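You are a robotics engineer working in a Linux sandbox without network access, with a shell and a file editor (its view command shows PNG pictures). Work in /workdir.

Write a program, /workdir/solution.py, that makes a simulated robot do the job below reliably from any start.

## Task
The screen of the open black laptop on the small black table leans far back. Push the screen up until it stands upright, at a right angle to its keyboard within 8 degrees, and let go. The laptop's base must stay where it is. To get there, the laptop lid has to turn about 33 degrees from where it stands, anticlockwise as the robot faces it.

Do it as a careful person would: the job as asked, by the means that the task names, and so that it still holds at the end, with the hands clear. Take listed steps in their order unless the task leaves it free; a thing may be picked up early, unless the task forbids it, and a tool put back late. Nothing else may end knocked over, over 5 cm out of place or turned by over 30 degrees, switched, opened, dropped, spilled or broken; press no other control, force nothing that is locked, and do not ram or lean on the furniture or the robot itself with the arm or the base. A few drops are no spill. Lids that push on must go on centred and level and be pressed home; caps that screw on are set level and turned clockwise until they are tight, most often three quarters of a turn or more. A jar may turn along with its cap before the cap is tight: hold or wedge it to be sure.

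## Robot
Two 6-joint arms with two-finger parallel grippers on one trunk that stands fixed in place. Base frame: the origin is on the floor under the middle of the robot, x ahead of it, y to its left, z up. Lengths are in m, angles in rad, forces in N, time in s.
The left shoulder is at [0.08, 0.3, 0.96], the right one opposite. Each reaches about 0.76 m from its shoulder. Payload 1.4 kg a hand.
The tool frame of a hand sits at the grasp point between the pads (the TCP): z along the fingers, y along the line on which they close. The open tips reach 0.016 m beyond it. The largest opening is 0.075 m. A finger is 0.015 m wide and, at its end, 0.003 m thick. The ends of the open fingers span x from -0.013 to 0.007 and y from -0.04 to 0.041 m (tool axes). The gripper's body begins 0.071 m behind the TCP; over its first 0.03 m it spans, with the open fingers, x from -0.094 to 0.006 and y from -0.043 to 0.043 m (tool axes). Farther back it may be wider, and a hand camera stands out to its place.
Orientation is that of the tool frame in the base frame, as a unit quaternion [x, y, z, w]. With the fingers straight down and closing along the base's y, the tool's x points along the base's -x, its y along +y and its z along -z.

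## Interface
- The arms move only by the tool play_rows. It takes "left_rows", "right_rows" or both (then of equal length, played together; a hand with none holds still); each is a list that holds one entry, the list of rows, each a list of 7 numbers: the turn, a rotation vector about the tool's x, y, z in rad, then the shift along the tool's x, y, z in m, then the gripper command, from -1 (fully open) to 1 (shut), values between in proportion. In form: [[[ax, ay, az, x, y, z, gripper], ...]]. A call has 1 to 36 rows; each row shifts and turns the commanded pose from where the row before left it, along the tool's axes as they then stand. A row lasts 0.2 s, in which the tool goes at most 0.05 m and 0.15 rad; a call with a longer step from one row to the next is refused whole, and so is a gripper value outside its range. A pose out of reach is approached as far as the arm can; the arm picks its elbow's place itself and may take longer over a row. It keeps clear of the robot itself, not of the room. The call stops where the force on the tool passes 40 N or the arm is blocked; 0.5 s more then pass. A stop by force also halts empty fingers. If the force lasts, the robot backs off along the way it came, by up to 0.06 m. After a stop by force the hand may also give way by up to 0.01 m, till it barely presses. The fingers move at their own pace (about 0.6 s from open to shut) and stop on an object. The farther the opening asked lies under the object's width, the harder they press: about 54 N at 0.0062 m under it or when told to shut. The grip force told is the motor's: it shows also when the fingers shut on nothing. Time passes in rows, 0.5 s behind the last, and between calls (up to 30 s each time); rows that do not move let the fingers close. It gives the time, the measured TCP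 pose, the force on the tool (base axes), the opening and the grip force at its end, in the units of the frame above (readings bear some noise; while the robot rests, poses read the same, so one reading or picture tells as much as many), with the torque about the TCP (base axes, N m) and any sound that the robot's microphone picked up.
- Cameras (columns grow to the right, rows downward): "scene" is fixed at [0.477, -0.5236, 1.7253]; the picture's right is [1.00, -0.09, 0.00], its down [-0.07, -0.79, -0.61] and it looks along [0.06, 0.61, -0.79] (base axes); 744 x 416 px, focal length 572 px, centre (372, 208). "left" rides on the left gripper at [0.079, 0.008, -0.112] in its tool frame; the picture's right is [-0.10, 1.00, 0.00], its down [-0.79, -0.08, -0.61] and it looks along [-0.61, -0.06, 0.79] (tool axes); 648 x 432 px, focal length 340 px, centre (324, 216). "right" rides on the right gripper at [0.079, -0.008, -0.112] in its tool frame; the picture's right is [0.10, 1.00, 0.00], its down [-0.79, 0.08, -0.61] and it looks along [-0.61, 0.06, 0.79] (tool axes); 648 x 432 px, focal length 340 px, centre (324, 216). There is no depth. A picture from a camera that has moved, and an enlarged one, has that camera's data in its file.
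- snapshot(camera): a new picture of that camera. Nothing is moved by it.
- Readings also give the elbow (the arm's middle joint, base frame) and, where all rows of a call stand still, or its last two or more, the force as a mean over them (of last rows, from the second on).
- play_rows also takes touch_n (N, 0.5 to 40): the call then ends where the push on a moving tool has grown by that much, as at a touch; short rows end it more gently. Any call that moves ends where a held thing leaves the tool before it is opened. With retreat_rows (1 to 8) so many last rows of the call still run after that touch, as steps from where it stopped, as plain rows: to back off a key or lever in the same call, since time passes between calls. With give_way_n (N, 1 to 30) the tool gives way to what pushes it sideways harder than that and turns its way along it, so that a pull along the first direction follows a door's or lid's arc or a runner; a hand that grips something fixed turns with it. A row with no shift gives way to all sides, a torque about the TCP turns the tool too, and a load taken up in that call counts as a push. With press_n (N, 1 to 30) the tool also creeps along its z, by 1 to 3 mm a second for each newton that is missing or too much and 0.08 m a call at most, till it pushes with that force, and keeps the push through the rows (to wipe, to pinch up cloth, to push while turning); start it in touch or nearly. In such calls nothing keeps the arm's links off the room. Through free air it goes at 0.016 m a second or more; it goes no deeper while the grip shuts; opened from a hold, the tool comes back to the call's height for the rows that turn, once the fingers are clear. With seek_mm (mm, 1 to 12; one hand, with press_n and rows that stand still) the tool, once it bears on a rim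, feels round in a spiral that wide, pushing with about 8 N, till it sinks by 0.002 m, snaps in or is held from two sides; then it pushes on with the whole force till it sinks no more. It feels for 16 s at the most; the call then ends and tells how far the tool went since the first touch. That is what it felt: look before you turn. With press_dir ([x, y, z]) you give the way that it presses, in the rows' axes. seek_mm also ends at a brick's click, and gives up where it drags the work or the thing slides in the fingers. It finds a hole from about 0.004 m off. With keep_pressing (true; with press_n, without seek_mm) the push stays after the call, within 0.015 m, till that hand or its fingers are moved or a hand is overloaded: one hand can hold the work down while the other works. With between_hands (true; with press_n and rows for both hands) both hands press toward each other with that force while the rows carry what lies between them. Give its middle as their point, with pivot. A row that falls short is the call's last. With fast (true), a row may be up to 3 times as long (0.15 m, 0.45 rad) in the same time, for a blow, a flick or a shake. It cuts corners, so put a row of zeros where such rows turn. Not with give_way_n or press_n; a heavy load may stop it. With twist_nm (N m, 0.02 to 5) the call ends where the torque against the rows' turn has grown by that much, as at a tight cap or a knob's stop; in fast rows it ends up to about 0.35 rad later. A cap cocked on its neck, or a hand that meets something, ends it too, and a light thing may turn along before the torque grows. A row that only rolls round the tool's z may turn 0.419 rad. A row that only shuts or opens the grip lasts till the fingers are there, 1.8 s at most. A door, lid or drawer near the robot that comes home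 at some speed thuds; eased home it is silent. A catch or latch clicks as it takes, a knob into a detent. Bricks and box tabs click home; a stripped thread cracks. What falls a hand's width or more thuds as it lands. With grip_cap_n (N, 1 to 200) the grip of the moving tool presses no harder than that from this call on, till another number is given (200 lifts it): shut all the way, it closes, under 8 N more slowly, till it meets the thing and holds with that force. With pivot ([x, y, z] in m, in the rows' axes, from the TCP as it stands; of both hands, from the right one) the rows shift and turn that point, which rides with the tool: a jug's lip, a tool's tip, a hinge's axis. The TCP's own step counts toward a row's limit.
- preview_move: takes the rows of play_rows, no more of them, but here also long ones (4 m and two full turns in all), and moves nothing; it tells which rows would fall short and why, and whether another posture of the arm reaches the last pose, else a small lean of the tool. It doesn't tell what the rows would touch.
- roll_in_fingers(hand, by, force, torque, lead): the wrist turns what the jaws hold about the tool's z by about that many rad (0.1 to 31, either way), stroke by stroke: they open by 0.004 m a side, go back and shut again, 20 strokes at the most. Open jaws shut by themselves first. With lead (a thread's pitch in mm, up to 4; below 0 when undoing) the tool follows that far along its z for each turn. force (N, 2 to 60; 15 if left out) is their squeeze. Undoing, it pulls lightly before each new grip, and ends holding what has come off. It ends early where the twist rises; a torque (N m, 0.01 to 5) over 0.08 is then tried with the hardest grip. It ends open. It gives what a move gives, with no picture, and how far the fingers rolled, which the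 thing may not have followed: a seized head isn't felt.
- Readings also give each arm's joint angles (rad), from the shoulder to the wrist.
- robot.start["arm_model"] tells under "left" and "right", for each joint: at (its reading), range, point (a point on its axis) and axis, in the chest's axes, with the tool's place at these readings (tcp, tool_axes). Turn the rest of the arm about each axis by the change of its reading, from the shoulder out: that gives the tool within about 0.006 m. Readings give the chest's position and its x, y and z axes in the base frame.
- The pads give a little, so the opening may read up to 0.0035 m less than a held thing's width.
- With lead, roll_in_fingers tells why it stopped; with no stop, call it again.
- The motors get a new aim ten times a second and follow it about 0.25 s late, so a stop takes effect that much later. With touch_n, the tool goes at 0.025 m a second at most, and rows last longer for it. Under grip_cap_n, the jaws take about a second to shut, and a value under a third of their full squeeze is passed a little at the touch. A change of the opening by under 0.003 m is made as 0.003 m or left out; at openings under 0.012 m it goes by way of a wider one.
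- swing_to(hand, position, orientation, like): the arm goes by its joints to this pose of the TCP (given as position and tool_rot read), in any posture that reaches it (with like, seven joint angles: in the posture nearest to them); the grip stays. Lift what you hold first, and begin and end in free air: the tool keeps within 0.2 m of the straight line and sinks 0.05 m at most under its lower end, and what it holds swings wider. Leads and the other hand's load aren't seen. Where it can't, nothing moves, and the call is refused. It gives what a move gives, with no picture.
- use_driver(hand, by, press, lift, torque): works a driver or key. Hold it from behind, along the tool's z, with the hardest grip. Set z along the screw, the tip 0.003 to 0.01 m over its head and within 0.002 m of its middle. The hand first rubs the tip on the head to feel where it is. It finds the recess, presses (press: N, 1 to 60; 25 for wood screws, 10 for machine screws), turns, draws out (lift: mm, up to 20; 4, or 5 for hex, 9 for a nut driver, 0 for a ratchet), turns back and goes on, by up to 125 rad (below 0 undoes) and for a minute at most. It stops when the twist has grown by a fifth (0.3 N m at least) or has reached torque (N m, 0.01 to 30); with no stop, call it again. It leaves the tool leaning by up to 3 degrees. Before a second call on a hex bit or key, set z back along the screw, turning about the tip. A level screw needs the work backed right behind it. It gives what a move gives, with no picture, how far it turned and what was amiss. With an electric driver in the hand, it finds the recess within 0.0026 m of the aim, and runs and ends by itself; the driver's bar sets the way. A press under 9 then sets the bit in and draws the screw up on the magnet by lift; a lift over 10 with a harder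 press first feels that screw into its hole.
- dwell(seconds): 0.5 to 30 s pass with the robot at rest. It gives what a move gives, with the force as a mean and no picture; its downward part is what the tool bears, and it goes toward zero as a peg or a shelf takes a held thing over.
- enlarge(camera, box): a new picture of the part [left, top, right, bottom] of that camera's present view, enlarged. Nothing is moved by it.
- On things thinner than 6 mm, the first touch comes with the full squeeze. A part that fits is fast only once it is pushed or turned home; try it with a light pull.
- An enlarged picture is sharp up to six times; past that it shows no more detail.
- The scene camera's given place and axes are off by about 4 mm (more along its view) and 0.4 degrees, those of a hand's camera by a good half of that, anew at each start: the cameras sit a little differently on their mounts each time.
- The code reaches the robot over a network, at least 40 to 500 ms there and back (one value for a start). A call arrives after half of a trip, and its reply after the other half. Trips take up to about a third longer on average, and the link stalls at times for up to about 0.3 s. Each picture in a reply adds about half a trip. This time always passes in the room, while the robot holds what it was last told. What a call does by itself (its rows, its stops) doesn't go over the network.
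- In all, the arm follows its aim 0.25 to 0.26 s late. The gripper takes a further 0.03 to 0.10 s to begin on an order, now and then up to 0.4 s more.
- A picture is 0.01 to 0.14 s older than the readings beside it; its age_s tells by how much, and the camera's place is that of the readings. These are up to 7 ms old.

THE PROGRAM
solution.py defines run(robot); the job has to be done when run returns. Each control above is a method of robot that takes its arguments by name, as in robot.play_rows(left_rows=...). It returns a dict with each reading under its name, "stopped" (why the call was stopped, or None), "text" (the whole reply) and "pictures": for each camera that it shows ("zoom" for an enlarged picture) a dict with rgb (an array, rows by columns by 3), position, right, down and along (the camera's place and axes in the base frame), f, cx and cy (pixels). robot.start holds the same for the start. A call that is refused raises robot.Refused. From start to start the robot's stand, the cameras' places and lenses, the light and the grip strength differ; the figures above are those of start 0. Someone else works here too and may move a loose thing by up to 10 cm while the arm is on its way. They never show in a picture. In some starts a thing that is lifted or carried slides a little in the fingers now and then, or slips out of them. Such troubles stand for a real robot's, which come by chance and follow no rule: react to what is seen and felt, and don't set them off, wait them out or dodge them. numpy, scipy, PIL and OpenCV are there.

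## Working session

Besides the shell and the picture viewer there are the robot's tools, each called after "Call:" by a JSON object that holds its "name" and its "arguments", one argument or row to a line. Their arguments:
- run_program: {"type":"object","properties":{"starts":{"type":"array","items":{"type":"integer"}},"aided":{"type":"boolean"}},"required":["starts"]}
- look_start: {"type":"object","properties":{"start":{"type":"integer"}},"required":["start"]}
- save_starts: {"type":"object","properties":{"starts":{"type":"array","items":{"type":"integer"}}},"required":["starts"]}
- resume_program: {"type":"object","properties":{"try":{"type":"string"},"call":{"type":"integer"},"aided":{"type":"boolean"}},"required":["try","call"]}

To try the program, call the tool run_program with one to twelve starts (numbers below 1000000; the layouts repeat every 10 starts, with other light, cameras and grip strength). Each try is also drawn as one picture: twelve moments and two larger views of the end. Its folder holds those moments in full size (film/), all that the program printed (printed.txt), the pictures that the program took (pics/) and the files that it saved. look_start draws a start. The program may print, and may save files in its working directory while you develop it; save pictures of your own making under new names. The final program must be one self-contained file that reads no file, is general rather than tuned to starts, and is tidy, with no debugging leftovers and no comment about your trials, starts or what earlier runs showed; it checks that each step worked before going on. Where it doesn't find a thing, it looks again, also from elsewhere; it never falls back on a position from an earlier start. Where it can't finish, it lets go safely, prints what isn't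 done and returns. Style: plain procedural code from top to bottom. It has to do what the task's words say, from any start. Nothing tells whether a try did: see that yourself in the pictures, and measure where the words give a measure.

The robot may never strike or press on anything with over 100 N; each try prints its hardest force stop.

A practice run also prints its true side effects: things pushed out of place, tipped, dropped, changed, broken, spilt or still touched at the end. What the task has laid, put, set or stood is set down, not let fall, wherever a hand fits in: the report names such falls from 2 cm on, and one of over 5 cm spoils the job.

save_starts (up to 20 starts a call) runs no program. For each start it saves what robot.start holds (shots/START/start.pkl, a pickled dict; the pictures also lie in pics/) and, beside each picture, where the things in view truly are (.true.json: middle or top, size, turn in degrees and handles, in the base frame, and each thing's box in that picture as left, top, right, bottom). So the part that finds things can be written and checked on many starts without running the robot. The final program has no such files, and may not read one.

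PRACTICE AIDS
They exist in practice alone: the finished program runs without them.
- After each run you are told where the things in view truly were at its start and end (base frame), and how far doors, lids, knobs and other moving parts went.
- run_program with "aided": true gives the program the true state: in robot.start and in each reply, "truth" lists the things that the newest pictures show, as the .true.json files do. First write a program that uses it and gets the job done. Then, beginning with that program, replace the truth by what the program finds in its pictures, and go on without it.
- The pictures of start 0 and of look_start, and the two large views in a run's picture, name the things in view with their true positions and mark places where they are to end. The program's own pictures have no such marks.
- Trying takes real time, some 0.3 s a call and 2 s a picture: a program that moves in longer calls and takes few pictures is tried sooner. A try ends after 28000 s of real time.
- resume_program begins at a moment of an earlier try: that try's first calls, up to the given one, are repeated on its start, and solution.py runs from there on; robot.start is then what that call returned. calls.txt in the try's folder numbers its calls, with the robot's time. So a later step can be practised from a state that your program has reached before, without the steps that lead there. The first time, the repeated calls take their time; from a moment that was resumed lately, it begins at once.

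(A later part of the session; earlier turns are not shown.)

Call:
{"name": "run_program", "arguments": {
  "starts": [1100,2211,3322,4433,5544,6655,7766,8877,9988,10099,123457,654323]
}}

```text
start 1100: the program ran to its end; ended at 52 s after 29 calls; force stops 0; side effects: none; picture: runs/014_start1100/film.png
truly, at the start (base frame, m): laptop lid middle [0.63, -0.117, 0.853], turned to 124.1 degrees (shut 0.0, open 125.0); laptop power button middle [0.464, -0.022, 0.754], slid to -0.0 (shut 0.0, open 0.002); laptop middle [0.63, 0.055, 0.753], turned -180.0 degrees
truly, at the end (base frame, m): laptop lid middle [0.63, -0.058, 0.872], turned to 90.6 degrees (shut 0.0, open 125.0); laptop power button middle [0.464, -0.022, 0.754], slid to -0.0 (shut 0.0, open 0.002); laptop middle [0.63, 0.055, 0.753], turned -180.0 degrees
truly, parts that move: laptop lid turns from 0 (shut) to 125 (open) degrees: 124.1 at the start, 90.6 to 124.2 on the way, 90.6 at the end; laptop power button slides from 0 (shut) to 2 (open) mm: -0 at the start, -0 to -0 on the way, -0 at the end
Done: the screen stands at 91 degrees to the keyboard.

start 2211: the program ran to its end; ended at 47 s after 27 calls; force stops 0; side effects: none; picture: runs/014_start2211/film.png
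truly, at the start (base frame, m): laptop lid middle [0.53, -0.066, 0.853], turned to 123.3 degrees (shut 0.0, open 125.0); laptop middle [0.53, 0.105, 0.753], turned 180.0 degrees
truly, at the end (base frame, m): laptop lid middle [0.53, -0.003, 0.873], turned to 88.1 degrees (shut 0.0, open 125.0); laptop power button middle [0.364, 0.028, 0.754], slid to -0.0 (shut 0.0, open 0.002); laptop middle [0.53, 0.105, 0.753], turned 180.0 degrees
truly, parts that move: laptop lid turns from 0 (shut) to 125 (open) degrees: 123.3 at the start, 88.1 to 123.4 on the way, 88.1 at the end; laptop power button slides from 0 (shut) to 2 (open) mm: -0 at the start, -0 to -0 on the way, -0 at the end
Done: the screen stands at 88 degrees to the keyboard.

start 3322: the program ran to its end; ended at 48 s after 28 calls; force stops 0; side effects: none; picture: runs/014_start3322/film.png
truly, at the start (base frame, m): laptop lid middle [0.58, -0.066, 0.853], turned to 123.7 degrees (shut 0.0, open 125.0); laptop middle [0.58, 0.105, 0.753], turned 180.0 degrees
truly, at the end (base frame, m): laptop lid middle [0.58, -0.005, 0.873], turned to 89.4 degrees (shut 0.0, open 125.0); laptop power button middle [0.414, 0.028, 0.754], slid to -0.0 (shut 0.0, open 0.002); laptop middle [0.58, 0.105, 0.753], turned -180.0 degrees
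truly, parts that move: laptop lid turns from 0 (shut) to 125 (open) degrees: 123.7 at the start, 89.4 to 123.7 on the way, 89.4 at the end; laptop power button slides from 0 (shut) to 2 (open) mm: -0 at the start, -0 to -0 on the way, -0 at the end
Done: the screen stands at 89 degrees to the keyboard.

start 4433: the program ran to its end; ended at 51 s after 28 calls; force stops 0; side effects: none; picture: runs/014_start4433/film.png
truly, at the start (base frame, m): laptop lid middle [0.63, -0.118, 0.853], turned to 123.4 degrees (shut 0.0, open 125.0); laptop power button middle [0.464, -0.023, 0.754], slid to -0.0 (shut 0.0, open 0.002); laptop middle [0.63, 0.054, 0.753], turned 180.0 degrees
truly, at the end (base frame, m): laptop lid middle [0.63, -0.055, 0.873], turned to 88.6 degrees (shut 0.0, open 125.0); laptop middle [0.63, 0.054, 0.753], turned 180.0 degrees
truly, parts that move: laptop lid turns from 0 (shut) to 125 (open) degrees: 123.4 at the start, 88.6 to 123.6 on the way, 88.6 at the end; laptop power button slides from 0 (shut) to 2 (open) mm: -0 at the start, -0 to -0 on the way, -0 at the end
Done: the screen stands at 88 degrees to the keyboard.

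start 5544: the program ran to its end; ended at 47 s after 27 calls; force stops 0; side effects: none; picture: runs/014_start5544/film.png
truly, at the start (base frame, m): laptop lid middle [0.53, -0.065, 0.854], turned to 123.0 degrees (shut 0.0, open 125.0); laptop middle [0.53, 0.106, 0.753], turned 180.0 degrees
truly, at the end (base frame, m): laptop lid middle [0.53, 0.0, 0.872], turned to 86.8 degrees (shut 0.0, open 125.0); laptop power button middle [0.364, 0.028, 0.754], slid to -0.0 (shut 0.0, open 0.002); laptop middle [0.53, 0.106, 0.753], turned -180.0 degrees
truly, parts that move: laptop lid turns from 0 (shut) to 125 (open) degrees: 123 at the start, 86.8 to 123.1 on the way, 86.8 at the end; laptop power button slides from 0 (shut) to 2 (open) mm: -0 at the start, -0 to -0 on the way, -0 at the end
Done: the screen stands at 87 degrees to the keyboard.

start 6655: the program ran to its end; ended at 47 s after 28 calls; force stops 0; side effects: none; picture: runs/014_start6655/film.png
truly, at the start (base frame, m): laptop lid middle [0.58, -0.066, 0.853], turned to 123.2 degrees (shut 0.0, open 125.0); laptop middle [0.58, 0.106, 0.753], turned 180.0 degrees
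truly, at the end (base frame, m): laptop lid middle [0.58, -0.011, 0.872], turned to 92.5 degrees (shut 0.0, open 125.0); laptop power button middle [0.414, 0.028, 0.754], slid to -0.0 (shut 0.0, open 0.002); laptop middle [0.58, 0.106, 0.753], turned 180.0 degrees
truly, parts that move: laptop lid turns from 0 (shut) to 125 (open) degrees: 123.2 at the start, 92.5 to 123.3 on the way, 92.5 at the end; laptop power button slides from 0 (shut) to 2 (open) mm: -0 at the start, -0 to -0 on the way, -0 at the end
Done: the screen stands at 93 degrees to the keyboard.

start 7766: the program ran to its end; ended at 51 s after 27 calls; force stops 0; side effects: none; picture: runs/014_start7766/film.png
truly, at the start (base frame, m): laptop lid middle [0.63, -0.115, 0.854], turned to 123.0 degrees (shut 0.0, open 125.0); laptop power button middle [0.464, -0.022, 0.754], slid to -0.0 (shut 0.0, open 0.002); laptop middle [0.63, 0.056, 0.753], turned -180.0 degrees
truly, at the end (base frame, m): laptop lid middle [0.63, -0.059, 0.872], turned to 91.5 degrees (shut 0.0, open 125.0); laptop power button middle [0.464, -0.022, 0.754], slid to -0.0 (shut 0.0, open 0.002); laptop middle [0.63, 0.056, 0.753], turned -180.0 degrees
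truly, parts that move: laptop lid turns from 0 (shut) to 125 (open) degrees: 123 at the start, 91.5 to 123.2 on the way, 91.5 at the end; laptop power button slides from 0 (shut) to 2 (open) mm: -0 at the start, -0 to -0 on the way, -0 at the end
Done: the screen stands at 92 degrees to the keyboard.

start 8877: the program ran to its end; ended at 52 s after 29 calls; force stops 0; side effects: none; picture: runs/014_start8877/film.png
truly, at the start (base frame, m): laptop lid middle [0.53, -0.067, 0.853], turned to 123.8 degrees (shut 0.0, open 125.0); laptop middle [0.53, 0.105, 0.753], turned -180.0 degrees
truly, at the end (base frame, m): laptop lid middle [0.53, -0.008, 0.872], turned to 90.5 degrees (shut 0.0, open 125.0); laptop power button middle [0.364, 0.027, 0.754], slid to -0.0 (shut 0.0, open 0.002); laptop middle [0.53, 0.105, 0.753], turned -180.0 degrees
truly, parts that move: laptop lid turns from 0 (shut) to 125 (open) degrees: 123.8 at the start, 90.5 to 123.9 on the way, 90.5 at the end; laptop power button slides from 0 (shut) to 2 (open) mm: -0 at the start, -0 to -0 on the way, -0 at the end
Done: the screen stands at 91 degrees to the keyboard.

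start 9988: the program ran to its end; ended at 44 s after 28 calls; force stops 0; side effects: none; picture: runs/014_start9988/film.png
truly, at the start (base frame, m): laptop lid middle [0.58, -0.065, 0.854], turned to 123.0 degrees (shut 0.0, open 125.0); laptop middle [0.58, 0.106, 0.753], turned 180.0 degrees; laptop power button middle [0.414, 0.028, 0.754], slid to -0.0 (shut 0.0, open 0.002)
truly, at the end (base frame, m): laptop lid middle [0.58, -0.006, 0.872], turned to 90.2 degrees (shut 0.0, open 125.0); laptop power button middle [0.414, 0.028, 0.754], slid to -0.0 (shut 0.0, open 0.002); laptop middle [0.58, 0.106, 0.753], turned -180.0 degrees
truly, parts that move: laptop lid turns from 0 (shut) to 125 (open) degrees: 123 at the start, 90.2 to 123.1 on the way, 90.2 at the end; laptop power button slides from 0 (shut) to 2 (open) mm: -0 at the start, -0 to -0 on the way, -0 at the end
Done: the screen stands at 90 degrees to the keyboard.

start 10099: the program ran to its end; ended at 45 s after 29 calls; force stops 0; side effects: none; picture: runs/014_start10099/film.png
truly, at the start (base frame, m): laptop lid middle [0.53, -0.067, 0.853], turned to 123.7 degrees (shut 0.0, open 125.0); laptop middle [0.53, 0.105, 0.753], turned 180.0 degrees
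truly, at the end (base frame, m): laptop lid middle [0.53, -0.002, 0.873], turned to 87.9 degrees (shut 0.0, open 125.0); laptop power button middle [0.364, 0.028, 0.754], slid to -0.0 (shut 0.0, open 0.002); laptop middle [0.53, 0.105, 0.753], turned 180.0 degrees
truly, parts that move: laptop lid turns from 0 (shut) to 125 (open) degrees: 123.7 at the start, 87.9 to 123.8 on the way, 87.9 at the end; laptop power button slides from 0 (shut) to 2 (open) mm: -0 at the start, -0 to -0 on the way, -0 at the end
Done: the screen stands at 88 degrees to the keyboard.

start 123457: the program ran to its end; ended at 42 s after 28 calls; force stops 0; side effects: none; picture: runs/014_start123457/film.png
truly, at the start (base frame, m): laptop lid middle [0.53, -0.067, 0.853], turned to 124.1 degrees (shut 0.0, open 125.0); laptop middle [0.53, 0.106, 0.753], turned 180.0 degrees
truly, at the end (base frame, m): laptop lid middle [0.53, -0.006, 0.872], turned to 90.3 degrees (shut 0.0, open 125.0); laptop power button middle [0.364, 0.028, 0.754], slid to -0.0 (shut 0.0, open 0.002); laptop middle [0.53, 0.106, 0.753], turned 180.0 degrees
truly, parts that move: laptop lid turns from 0 (shut) to 125 (open) degrees: 124.1 at the start, 90.3 to 124.1 on the way, 90.3 at the end; laptop power button slides from 0 (shut) to 2 (open) mm: -0 at the start, -0 to -0 on the way, -0 at the end
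Done: the screen stands at 90 degrees to the keyboard.

start 654323: the program ran to its end; ended at 46 s after 29 calls; force stops 0; side effects: none; picture: runs/014_start654323/film.png
truly, at the start (base frame, m): laptop lid middle [0.63, -0.116, 0.853], turned to 123.4 degrees (shut 0.0, open 125.0); laptop power button middle [0.464, -0.022, 0.754], slid to -0.0 (shut 0.0, open 0.002); laptop middle [0.63, 0.056, 0.753], turned -180.0 degrees
truly, at the end (base frame, m): laptop lid middle [0.63, -0.054, 0.873], turned to 88.7 degrees (shut 0.0, open 125.0); laptop middle [0.63, 0.056, 0.753], turned -180.0 degrees
truly, parts that move: laptop lid turns from 0 (shut) to 125 (open) degrees: 123.4 at the start, 88.7 to 123.5 on the way, 88.7 at the end; laptop power button slides from 0 (shut) to 2 (open) mm: -0 at the start, -0 to -0 on the way, -0 at the end
Done: the screen stands at 89 degrees to the keyboard.
```

Call:
{"name": "run_program", "arguments": {
  "starts": [310,40721,88002,517,230413,7704,91925,666,345678,12349,800000,999991]
}}

```text
start 310: the program ran to its end; ended at 48 s after 28 calls; force stops 0; side effects: none; picture: runs/015_start310/film.png
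truly, at the start (base frame, m): laptop lid middle [0.63, -0.116, 0.854], turned to 122.7 degrees (shut 0.0, open 125.0); laptop power button middle [0.464, -0.023, 0.754], slid to -0.0 (shut 0.0, open 0.002); laptop middle [0.63, 0.054, 0.753], turned 180.0 degrees
truly, at the end (base frame, m): laptop lid middle [0.63, -0.056, 0.873], turned to 89.4 degrees (shut 0.0, open 125.0); laptop power button middle [0.464, -0.023, 0.754], slid to -0.0 (shut 0.0, open 0.002); laptop middle [0.63, 0.054, 0.753], turned 180.0 degrees
truly, parts that move: laptop lid turns from 0 (shut) to 125 (open) degrees: 122.7 at the start, 89.4 to 122.8 on the way, 89.4 at the end; laptop power button slides from 0 (shut) to 2 (open) mm: -0 at the start, -0 to -0 on the way, -0 at the end
Done: the screen stands at 90 degrees to the keyboard.

start 40721: the program ran to its end; ended at 49 s after 30 calls; force stops 0; side effects: none; picture: runs/015_start40721/film.png
truly, at the start (base frame, m): laptop lid middle [0.53, -0.067, 0.852], turned to 124.2 degrees (shut 0.0, open 125.0); laptop middle [0.53, 0.105, 0.753], turned -180.0 degrees
truly, at the end (base frame, m): laptop lid middle [0.53, -0.005, 0.873], turned to 89.4 degrees (shut 0.0, open 125.0); laptop power button middle [0.364, 0.028, 0.754], slid to -0.0 (shut 0.0, open 0.002); laptop middle [0.53, 0.105, 0.753], turned -180.0 degrees
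truly, parts that move: laptop lid turns from 0 (shut) to 125 (open) degrees: 124.2 at the start, 89.4 to 124.3 on the way, 89.4 at the end; laptop power button slides from 0 (shut) to 2 (open) mm: -0 at the start, -0 to -0 on the way, -0 at the end
Done: the screen stands at 90 degrees to the keyboard.

start 88002: the program ran to its end; ended at 51 s after 27 calls; force stops 0; side effects: none; picture: runs/015_start88002/film.png
truly, at the start (base frame, m): laptop lid middle [0.58, -0.069, 0.852], turned to 124.9 degrees (shut 0.0, open 125.0); laptop middle [0.58, 0.105, 0.753], turned -180.0 degrees
truly, at the end (base frame, m): laptop lid middle [0.58, -0.004, 0.873], turned to 88.8 degrees (shut 0.0, open 125.0); laptop power button middle [0.414, 0.028, 0.754], slid to -0.0 (shut 0.0, open 0.002); laptop middle [0.58, 0.105, 0.753], turned -180.0 degrees
truly, parts that move: laptop lid turns from 0 (shut) to 125 (open) degrees: 124.9 at the start, 88.8 to 125 on the way, 88.8 at the end; laptop power button slides from 0 (shut) to 2 (open) mm: -0 at the start, -0 to -0 on the way, -0 at the end
Done: the screen stands at 89 degrees to the keyboard.

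start 517: the program ran to its end; ended at 42 s after 28 calls; force stops 0; side effects: none; picture: runs/015_start517/film.png
truly, at the start (base frame, m): laptop lid middle [0.53, -0.067, 0.853], turned to 123.7 degrees (shut 0.0, open 125.0); laptop middle [0.53, 0.105, 0.753], turned -180.0 degrees
truly, at the end (base frame, m): laptop lid middle [0.53, -0.007, 0.872], turned to 90.4 degrees (shut 0.0, open 125.0); laptop power button middle [0.364, 0.028, 0.754], slid to -0.0 (shut 0.0, open 0.002); laptop middle [0.53, 0.105, 0.753], turned -180.0 degrees
truly, parts that move: laptop lid turns from 0 (shut) to 125 (open) degrees: 123.7 at the start, 90.4 to 123.8 on the way, 90.4 at the end; laptop power button slides from 0 (shut) to 2 (open) mm: -0 at the start, -0 to -0 on the way, -0 at the end
Done: the screen stands at 91 degrees to the keyboard.

start 230413: the program ran to its end; ended at 48 s after 28 calls; force stops 0; side effects: none; picture: runs/015_start230413/film.png
truly, at the start (base frame, m): laptop lid middle [0.63, -0.116, 0.853], turned to 123.4 degrees (shut 0.0, open 125.0); laptop power button middle [0.464, -0.022, 0.754], slid to -0.0 (shut 0.0, open 0.002); laptop middle [0.63, 0.056, 0.753], turned 180.0 degrees
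truly, at the end (base frame, m): laptop lid middle [0.63, -0.058, 0.872], turned to 90.8 degrees (shut 0.0, open 125.0); laptop middle [0.63, 0.056, 0.753], turned -180.0 degrees
truly, parts that move: laptop lid turns from 0 (shut) to 125 (open) degrees: 123.4 at the start, 90.8 to 123.5 on the way, 90.8 at the end; laptop power button slides from 0 (shut) to 2 (open) mm: -0 at the start, -0 to -0 on the way, -0 at the end
Done: the screen stands at 91 degrees to the keyboard.

start 7704: the program ran to its end; ended at 44 s after 28 calls; force stops 0; side effects: none; picture: runs/015_start7704/film.png
truly, at the start (base frame, m): laptop lid middle [0.53, -0.066, 0.853], turned to 123.6 degrees (shut 0.0, open 125.0); laptop middle [0.53, 0.106, 0.753], turned 180.0 degrees
truly, at the end (base frame, m): laptop lid middle [0.53, -0.004, 0.873], turned to 88.9 degrees (shut 0.0, open 125.0); laptop power button middle [0.364, 0.028, 0.754], slid to -0.0 (shut 0.0, open 0.002); laptop middle [0.53, 0.106, 0.753], turned -180.0 degrees
truly, parts that move: laptop lid turns from 0 (shut) to 125 (open) degrees: 123.6 at the start, 88.9 to 123.6 on the way, 88.9 at the end; laptop power button slides from 0 (shut) to 2 (open) mm: -0 at the start, -0 to -0 on the way, -0 at the end
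Done: the screen stands at 89 degrees to the keyboard.

start 91925: the program ran to its end; ended at 49 s after 28 calls; force stops 0; side effects: none; picture: runs/015_start91925/film.png
truly, at the start (base frame, m): laptop lid middle [0.58, -0.066, 0.853], turned to 123.4 degrees (shut 0.0, open 125.0); laptop middle [0.58, 0.106, 0.753], turned -180.0 degrees; laptop power button middle [0.414, 0.028, 0.754], slid to -0.0 (shut 0.0, open 0.002)
truly, at the end (base frame, m): laptop lid middle [0.58, -0.011, 0.872], turned to 92.7 degrees (shut 0.0, open 125.0); laptop power button middle [0.414, 0.028, 0.754], slid to -0.0 (shut 0.0, open 0.002); laptop middle [0.58, 0.106, 0.753], turned -180.0 degrees
truly, parts that move: laptop lid turns from 0 (shut) to 125 (open) degrees: 123.4 at the start, 92.7 to 123.5 on the way, 92.7 at the end; laptop power button slides from 0 (shut) to 2 (open) mm: -0 at the start, -0 to -0 on the way, -0 at the end
Done: the screen stands at 93 degrees to the keyboard.

start 666: the program ran to its end; ended at 48 s after 29 calls; force stops 0; side effects: none; picture: runs/015_start666/film.png
truly, at the start (base frame, m): laptop lid middle [0.63, -0.117, 0.853], turned to 123.9 degrees (shut 0.0, open 125.0); laptop power button middle [0.464, -0.022, 0.754], slid to -0.0 (shut 0.0, open 0.002); laptop middle [0.63, 0.055, 0.753], turned 180.0 degrees
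truly, at the end (base frame, m): laptop lid middle [0.63, -0.061, 0.872], turned to 92.6 degrees (shut 0.0, open 125.0); laptop power button middle [0.464, -0.022, 0.754], slid to -0.0 (shut 0.0, open 0.002); laptop middle [0.63, 0.055, 0.753], turned -180.0 degrees
truly, parts that move: laptop lid turns from 0 (shut) to 125 (open) degrees: 123.9 at the start, 92.5 to 123.9 on the way, 92.6 at the end; laptop power button slides from 0 (shut) to 2 (open) mm: -0 at the start, -0 to -0 on the way, -0 at the end
Done: the screen stands at 93 degrees to the keyboard.

start 345678: the program ran to its end; ended at 47 s after 30 calls; force stops 0; side effects: none; picture: runs/015_start345678/film.png
truly, at the start (base frame, m): laptop lid middle [0.58, -0.066, 0.853], turned to 123.4 degrees (shut 0.0, open 125.0); laptop middle [0.58, 0.106, 0.753], turned -180.0 degrees; laptop power button middle [0.414, 0.028, 0.754], slid to -0.0 (shut 0.0, open 0.002)
truly, at the end (base frame, m): laptop lid middle [0.58, -0.008, 0.872], turned to 90.9 degrees (shut 0.0, open 125.0); laptop power button middle [0.414, 0.028, 0.754], slid to -0.0 (shut 0.0, open 0.002); laptop middle [0.58, 0.106, 0.753], turned -180.0 degrees
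truly, parts that move: laptop lid turns from 0 (shut) to 125 (open) degrees: 123.4 at the start, 90.9 to 123.5 on the way, 90.9 at the end; laptop power button slides from 0 (shut) to 2 (open) mm: -0 at the start, -0 to -0 on the way, -0 at the end
Done: the screen stands at 91 degrees to the keyboard.

start 12349: the program ran to its end; ended at 41 s after 27 calls; force stops 0; side effects: none; picture: runs/015_start12349/film.png
truly, at the start (base frame, m): laptop lid middle [0.53, -0.065, 0.854], turned to 122.9 degrees (shut 0.0, open 125.0); laptop middle [0.53, 0.106, 0.753], turned -180.0 degrees
truly, at the end (base frame, m): laptop lid middle [0.53, -0.003, 0.873], turned to 88.6 degrees (shut 0.0, open 125.0); laptop power button middle [0.364, 0.028, 0.754], slid to -0.0 (shut 0.0, open 0.002); laptop middle [0.53, 0.106, 0.753], turned -180.0 degrees
truly, parts that move: laptop lid turns from 0 (shut) to 125 (open) degrees: 122.9 at the start, 88.6 to 123 on the way, 88.6 at the end; laptop power button slides from 0 (shut) to 2 (open) mm: -0 at the start, -0 to -0 on the way, -0 at the end
Done: the screen stands at 89 degrees to the keyboard.

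start 800000: the program ran to its end; ended at 52 s after 29 calls; force stops 0; side effects: none; picture: runs/015_start800000/film.png
truly, at the start (base frame, m): laptop lid middle [0.63, -0.116, 0.853], turned to 123.6 degrees (shut 0.0, open 125.0); laptop power button middle [0.464, -0.022, 0.754], slid to -0.0 (shut 0.0, open 0.002); laptop middle [0.63, 0.056, 0.753], turned -180.0 degrees
truly, at the end (base frame, m): laptop lid middle [0.63, -0.053, 0.873], turned to 88.5 degrees (shut 0.0, open 125.0); laptop power button middle [0.464, -0.022, 0.754], slid to -0.0 (shut 0.0, open 0.002); laptop middle [0.63, 0.056, 0.753], turned -180.0 degrees
truly, parts that move: laptop lid turns from 0 (shut) to 125 (open) degrees: 123.6 at the start, 88.5 to 123.7 on the way, 88.5 at the end; laptop power button slides from 0 (shut) to 2 (open) mm: -0 at the start, -0 to -0 on the way, -0 at the end
Done: the screen stands at 89 degrees to the keyboard.

start 999991: the program ran to its end; ended at 46 s after 27 calls; force stops 0; side effects: none; picture: runs/015_start999991/film.png
truly, at the start (base frame, m): laptop lid middle [0.53, -0.066, 0.853], turned to 123.7 degrees (shut 0.0, open 125.0); laptop middle [0.53, 0.106, 0.753], turned -180.0 degrees
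truly, at the end (base frame, m): laptop lid middle [0.53, -0.006, 0.873], turned to 89.9 degrees (shut 0.0, open 125.0); laptop power button middle [0.364, 0.028, 0.754], slid to -0.0 (shut 0.0, open 0.002); laptop middle [0.53, 0.106, 0.753], turned -180.0 degrees
truly, parts that move: laptop lid turns from 0 (shut) to 125 (open) degrees: 123.7 at the start, 89.9 to 123.8 on the way, 89.9 at the end; laptop power button slides from 0 (shut) to 2 (open) mm: -0 at the start, -0 to -0 on the way, -0 at the end
Done: the screen stands at 90 degrees to the keyboard.
```

Call:
{"name": "run_program", "arguments": {
  "starts": [271828,314159,161803,141421,577215,693147,30102,47712,60206,69894,77815,84510]
}}

```text
start 271828: the program ran to its end; ended at 53 s after 30 calls; force stops 0; side effects: none; picture: runs/016_start271828/film.png
truly, at the start (base frame, m): laptop lid middle [0.58, -0.068, 0.852], turned to 124.2 degrees (shut 0.0, open 125.0); laptop middle [0.58, 0.105, 0.753], turned 180.0 degrees; laptop power button middle [0.414, 0.028, 0.754], slid to -0.0 (shut 0.0, open 0.002)
truly, at the end (base frame, m): laptop lid middle [0.58, -0.011, 0.872], turned to 92.2 degrees (shut 0.0, open 125.0); laptop power button middle [0.414, 0.028, 0.754], slid to -0.0 (shut 0.0, open 0.002); laptop middle [0.58, 0.105, 0.753], turned -180.0 degrees
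truly, parts that move: laptop lid turns from 0 (shut) to 125 (open) degrees: 124.2 at the start, 92.2 to 124.3 on the way, 92.2 at the end; laptop power button slides from 0 (shut) to 2 (open) mm: -0 at the start, -0 to -0 on the way, -0 at the end
Done: the screen stands at 92 degrees to the keyboard.

start 314159: the program ran to its end; ended at 49 s after 27 calls; force stops 0; side effects: none; picture: runs/016_start314159/film.png
truly, at the start (base frame, m): laptop lid middle [0.53, -0.063, 0.856], turned to 121.2 degrees (shut 0.0, open 125.0); laptop middle [0.53, 0.105, 0.753], turned -180.0 degrees
truly, at the end (base frame, m): laptop lid middle [0.53, -0.004, 0.873], turned to 88.5 degrees (shut 0.0, open 125.0); laptop power button middle [0.364, 0.028, 0.754], slid to -0.0 (shut 0.0, open 0.002); laptop middle [0.53, 0.105, 0.753], turned -180.0 degrees
truly, parts that move: laptop lid turns from 0 (shut) to 125 (open) degrees: 121.2 at the start, 88.5 to 121.3 on the way, 88.5 at the end; laptop power button slides from 0 (shut) to 2 (open) mm: -0 at the start, -0 to -0 on the way, -0 at the end
Done: the screen stands at 89 degrees to the keyboard.

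start 161803: the program ran to its end; ended at 55 s after 32 calls; force stops 0; side effects: none; picture: runs/016_start161803/film.png
truly, at the start (base frame, m): laptop lid middle [0.63, -0.117, 0.852], turned to 124.1 degrees (shut 0.0, open 125.0); laptop power button middle [0.464, -0.022, 0.754], slid to -0.0 (shut 0.0, open 0.002); laptop middle [0.63, 0.055, 0.753], turned 180.0 degrees
truly, at the end (base frame, m): laptop lid middle [0.63, -0.055, 0.873], turned to 89.3 degrees (shut 0.0, open 125.0); laptop middle [0.63, 0.055, 0.753], turned -180.0 degrees
truly, parts that move: laptop lid turns from 0 (shut) to 125 (open) degrees: 124.1 at the start, 89.3 to 124.2 on the way, 89.3 at the end; laptop power button slides from 0 (shut) to 2 (open) mm: -0 at the start, -0 to -0 on the way, -0 at the end
Done: the screen stands at 90 degrees to the keyboard.

start 141421: the program ran to its end; ended at 50 s after 28 calls; force stops 0; side effects: none; picture: runs/016_start141421/film.png
truly, at the start (base frame, m): laptop lid middle [0.53, -0.067, 0.853], turned to 124.0 degrees (shut 0.0, open 125.0); laptop middle [0.53, 0.106, 0.753], turned 180.0 degrees
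truly, at the end (base frame, m): laptop lid middle [0.53, -0.006, 0.872], turned to 90.0 degrees (shut 0.0, open 125.0); laptop power button middle [0.364, 0.028, 0.754], slid to -0.0 (shut 0.0, open 0.002); laptop middle [0.53, 0.106, 0.753], turned -180.0 degrees
truly, parts that move: laptop lid turns from 0 (shut) to 125 (open) degrees: 124 at the start, 90 to 124 on the way, 90 at the end; laptop power button slides from 0 (shut) to 2 (open) mm: -0 at the start, -0 to -0 on the way, -0 at the end
Done: the screen stands at 90 degrees to the keyboard.

start 577215: the program ran to its end; ended at 45 s after 28 calls; force stops 0; side effects: none; picture: runs/016_start577215/film.png
truly, at the start (base frame, m): laptop lid middle [0.58, -0.066, 0.853], turned to 123.3 degrees (shut 0.0, open 125.0); laptop middle [0.58, 0.106, 0.753], turned -180.0 degrees; laptop power button middle [0.414, 0.028, 0.754], slid to -0.0 (shut 0.0, open 0.002)
truly, at the end (base frame, m): laptop lid middle [0.58, -0.012, 0.872], turned to 93.0 degrees (shut 0.0, open 125.0); laptop power button middle [0.414, 0.028, 0.754], slid to -0.0 (shut 0.0, open 0.002); laptop middle [0.58, 0.106, 0.753], turned -180.0 degrees
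truly, parts that move: laptop lid turns from 0 (shut) to 125 (open) degrees: 123.3 at the start, 93 to 123.4 on the way, 93 at the end; laptop power button slides from 0 (shut) to 2 (open) mm: -0 at the start, -0 to -0 on the way, -0 at the end
Done: the screen stands at 93 degrees to the keyboard.

start 693147: the program ran to its end; ended at 46 s after 29 calls; force stops 0; side effects: none; picture: runs/016_start693147/film.png
truly, at the start (base frame, m): laptop lid middle [0.53, -0.067, 0.853], turned to 124.0 degrees (shut 0.0, open 125.0); laptop middle [0.53, 0.105, 0.753], turned 180.0 degrees
truly, at the end (base frame, m): laptop lid middle [0.53, -0.009, 0.872], turned to 91.5 degrees (shut 0.0, open 125.0); laptop power button middle [0.364, 0.028, 0.754], slid to -0.0 (shut 0.0, open 0.002); laptop middle [0.53, 0.105, 0.753], turned -180.0 degrees
truly, parts that move: laptop lid turns from 0 (shut) to 125 (open) degrees: 124 at the start, 91.5 to 124.1 on the way, 91.5 at the end; laptop power button slides from 0 (shut) to 2 (open) mm: -0 at the start, -0 to -0 on the way, -0 at the end
Done: the screen stands at 92 degrees to the keyboard.

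start 30102: the program ran to its end; ended at 41 s after 28 calls; force stops 0; side effects: none; picture: runs/016_start30102/film.png
truly, at the start (base frame, m): laptop lid middle [0.58, -0.066, 0.853], turned to 123.7 degrees (shut 0.0, open 125.0); laptop middle [0.58, 0.106, 0.753], turned -180.0 degrees
truly, at the end (base frame, m): laptop lid middle [0.58, -0.004, 0.873], turned to 89.1 degrees (shut 0.0, open 125.0); laptop power button middle [0.414, 0.028, 0.754], slid to -0.0 (shut 0.0, open 0.002); laptop middle [0.58, 0.106, 0.753], turned -180.0 degrees
truly, parts that move: laptop lid turns from 0 (shut) to 125 (open) degrees: 123.7 at the start, 89.1 to 123.8 on the way, 89.1 at the end; laptop power button slides from 0 (shut) to 2 (open) mm: -0 at the start, -0 to -0 on the way, -0 at the end
Done: the screen stands at 89 degrees to the keyboard.

start 47712: the program ran to its end; ended at 54 s after 28 calls; force stops 0; side effects: none; picture: runs/016_start47712/film.png
truly, at the start (base frame, m): laptop lid middle [0.58, -0.067, 0.853], turned to 123.8 degrees (shut 0.0, open 125.0); laptop middle [0.58, 0.105, 0.753], turned 180.0 degrees
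truly, at the end (base frame, m): laptop lid middle [0.58, -0.005, 0.873], turned to 89.2 degrees (shut 0.0, open 125.0); laptop power button middle [0.414, 0.028, 0.754], slid to -0.0 (shut 0.0, open 0.002); laptop middle [0.58, 0.105, 0.753], turned -180.0 degrees
truly, parts that move: laptop lid turns from 0 (shut) to 125 (open) degrees: 123.8 at the start, 89.2 to 123.9 on the way, 89.2 at the end; laptop power button slides from 0 (shut) to 2 (open) mm: -0 at the start, -0 to -0 on the way, -0 at the end
Done: the screen stands at 89 degrees to the keyboard.

start 60206: the program ran to its end; ended at 48 s after 31 calls; force stops 0; side effects: none; picture: runs/016_start60206/film.png
truly, at the start (base frame, m): laptop lid middle [0.63, -0.117, 0.853], turned to 124.0 degrees (shut 0.0, open 125.0); laptop power button middle [0.464, -0.022, 0.754], slid to -0.0 (shut 0.0, open 0.002); laptop middle [0.63, 0.055, 0.753], turned 180.0 degrees
truly, at the end (base frame, m): laptop lid middle [0.63, -0.058, 0.872], turned to 91.0 degrees (shut 0.0, open 125.0); laptop power button middle [0.464, -0.022, 0.754], slid to -0.0 (shut 0.0, open 0.002); laptop middle [0.63, 0.055, 0.753], turned -180.0 degrees
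truly, parts that move: laptop lid turns from 0 (shut) to 125 (open) degrees: 124 at the start, 91 to 124.1 on the way, 91 at the end; laptop power button slides from 0 (shut) to 2 (open) mm: -0 at the start, -0 to -0 on the way, -0 at the end
Done: the screen stands at 91 degrees to the keyboard.

start 69894: the program ran to its end; ended at 46 s after 27 calls; force stops 0; side effects: none; picture: runs/016_start69894/film.png
truly, at the start (base frame, m): laptop lid middle [0.53, -0.065, 0.854], turned to 122.9 degrees (shut 0.0, open 125.0); laptop middle [0.53, 0.106, 0.753], turned 180.0 degrees
truly, at the end (base frame, m): laptop lid middle [0.53, 0.0, 0.872], turned to 87.0 degrees (shut 0.0, open 125.0); laptop power button middle [0.364, 0.028, 0.754], slid to -0.0 (shut 0.0, open 0.002); laptop middle [0.53, 0.106, 0.753], turned -180.0 degrees
truly, parts that move: laptop lid turns from 0 (shut) to 125 (open) degrees: 122.9 at the start, 87 to 123 on the way, 87 at the end; laptop power button slides from 0 (shut) to 2 (open) mm: -0 at the start, -0 to -0 on the way, -0 at the end
Done: the screen stands at 87 degrees to the keyboard.

start 77815: the program ran to its end; ended at 51 s after 28 calls; force stops 0; side effects: none; picture: runs/016_start77815/film.png
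truly, at the start (base frame, m): laptop lid middle [0.58, -0.066, 0.853], turned to 123.5 degrees (shut 0.0, open 125.0); laptop middle [0.58, 0.106, 0.753], turned -180.0 degrees
truly, at the end (base frame, m): laptop lid middle [0.58, -0.012, 0.872], turned to 92.9 degrees (shut 0.0, open 125.0); laptop power button middle [0.414, 0.028, 0.754], slid to -0.0 (shut 0.0, open 0.002); laptop middle [0.58, 0.106, 0.753], turned -180.0 degrees
truly, parts that move: laptop lid turns from 0 (shut) to 125 (open) degrees: 123.5 at the start, 92.9 to 123.6 on the way, 92.9 at the end; laptop power button slides from 0 (shut) to 2 (open) mm: -0 at the start, -0 to -0 on the way, -0 at the end
Done: the screen stands at 93 degrees to the keyboard.

start 84510: the program ran to its end; ended at 48 s after 29 calls; force stops 0; side effects: none; picture: runs/016_start84510/film.png
truly, at the start (base frame, m): laptop lid middle [0.63, -0.117, 0.853], turned to 123.8 degrees (shut 0.0, open 125.0); laptop power button middle [0.464, -0.022, 0.754], slid to -0.0 (shut 0.0, open 0.002); laptop middle [0.63, 0.055, 0.753], turned -180.0 degrees
truly, at the end (base frame, m): laptop lid middle [0.63, -0.054, 0.873], turned to 88.9 degrees (shut 0.0, open 125.0); laptop power button middle [0.464, -0.022, 0.754], slid to -0.0 (shut 0.0, open 0.002); laptop middle [0.63, 0.055, 0.753], turned -180.0 degrees
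truly, parts that move: laptop lid turns from 0 (shut) to 125 (open) degrees: 123.8 at the start, 88.9 to 123.9 on the way, 88.9 at the end; laptop power button slides from 0 (shut) to 2 (open) mm: -0 at the start, -0 to -0 on the way, -0 at the end
Done: the screen stands at 89 degrees to the keyboard.
```

View /workdir/runs/014_start5544/film.png

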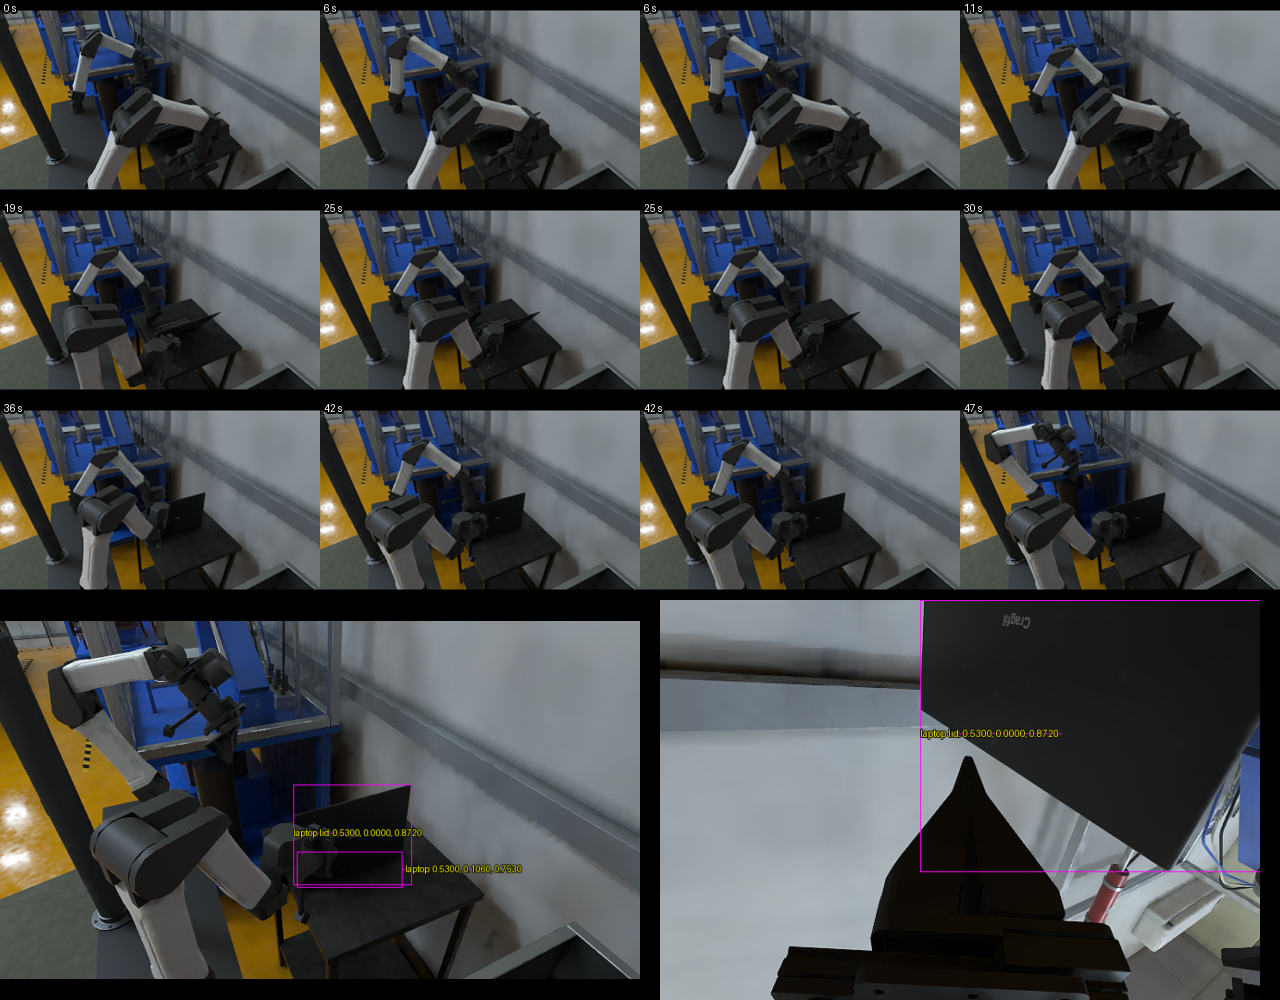

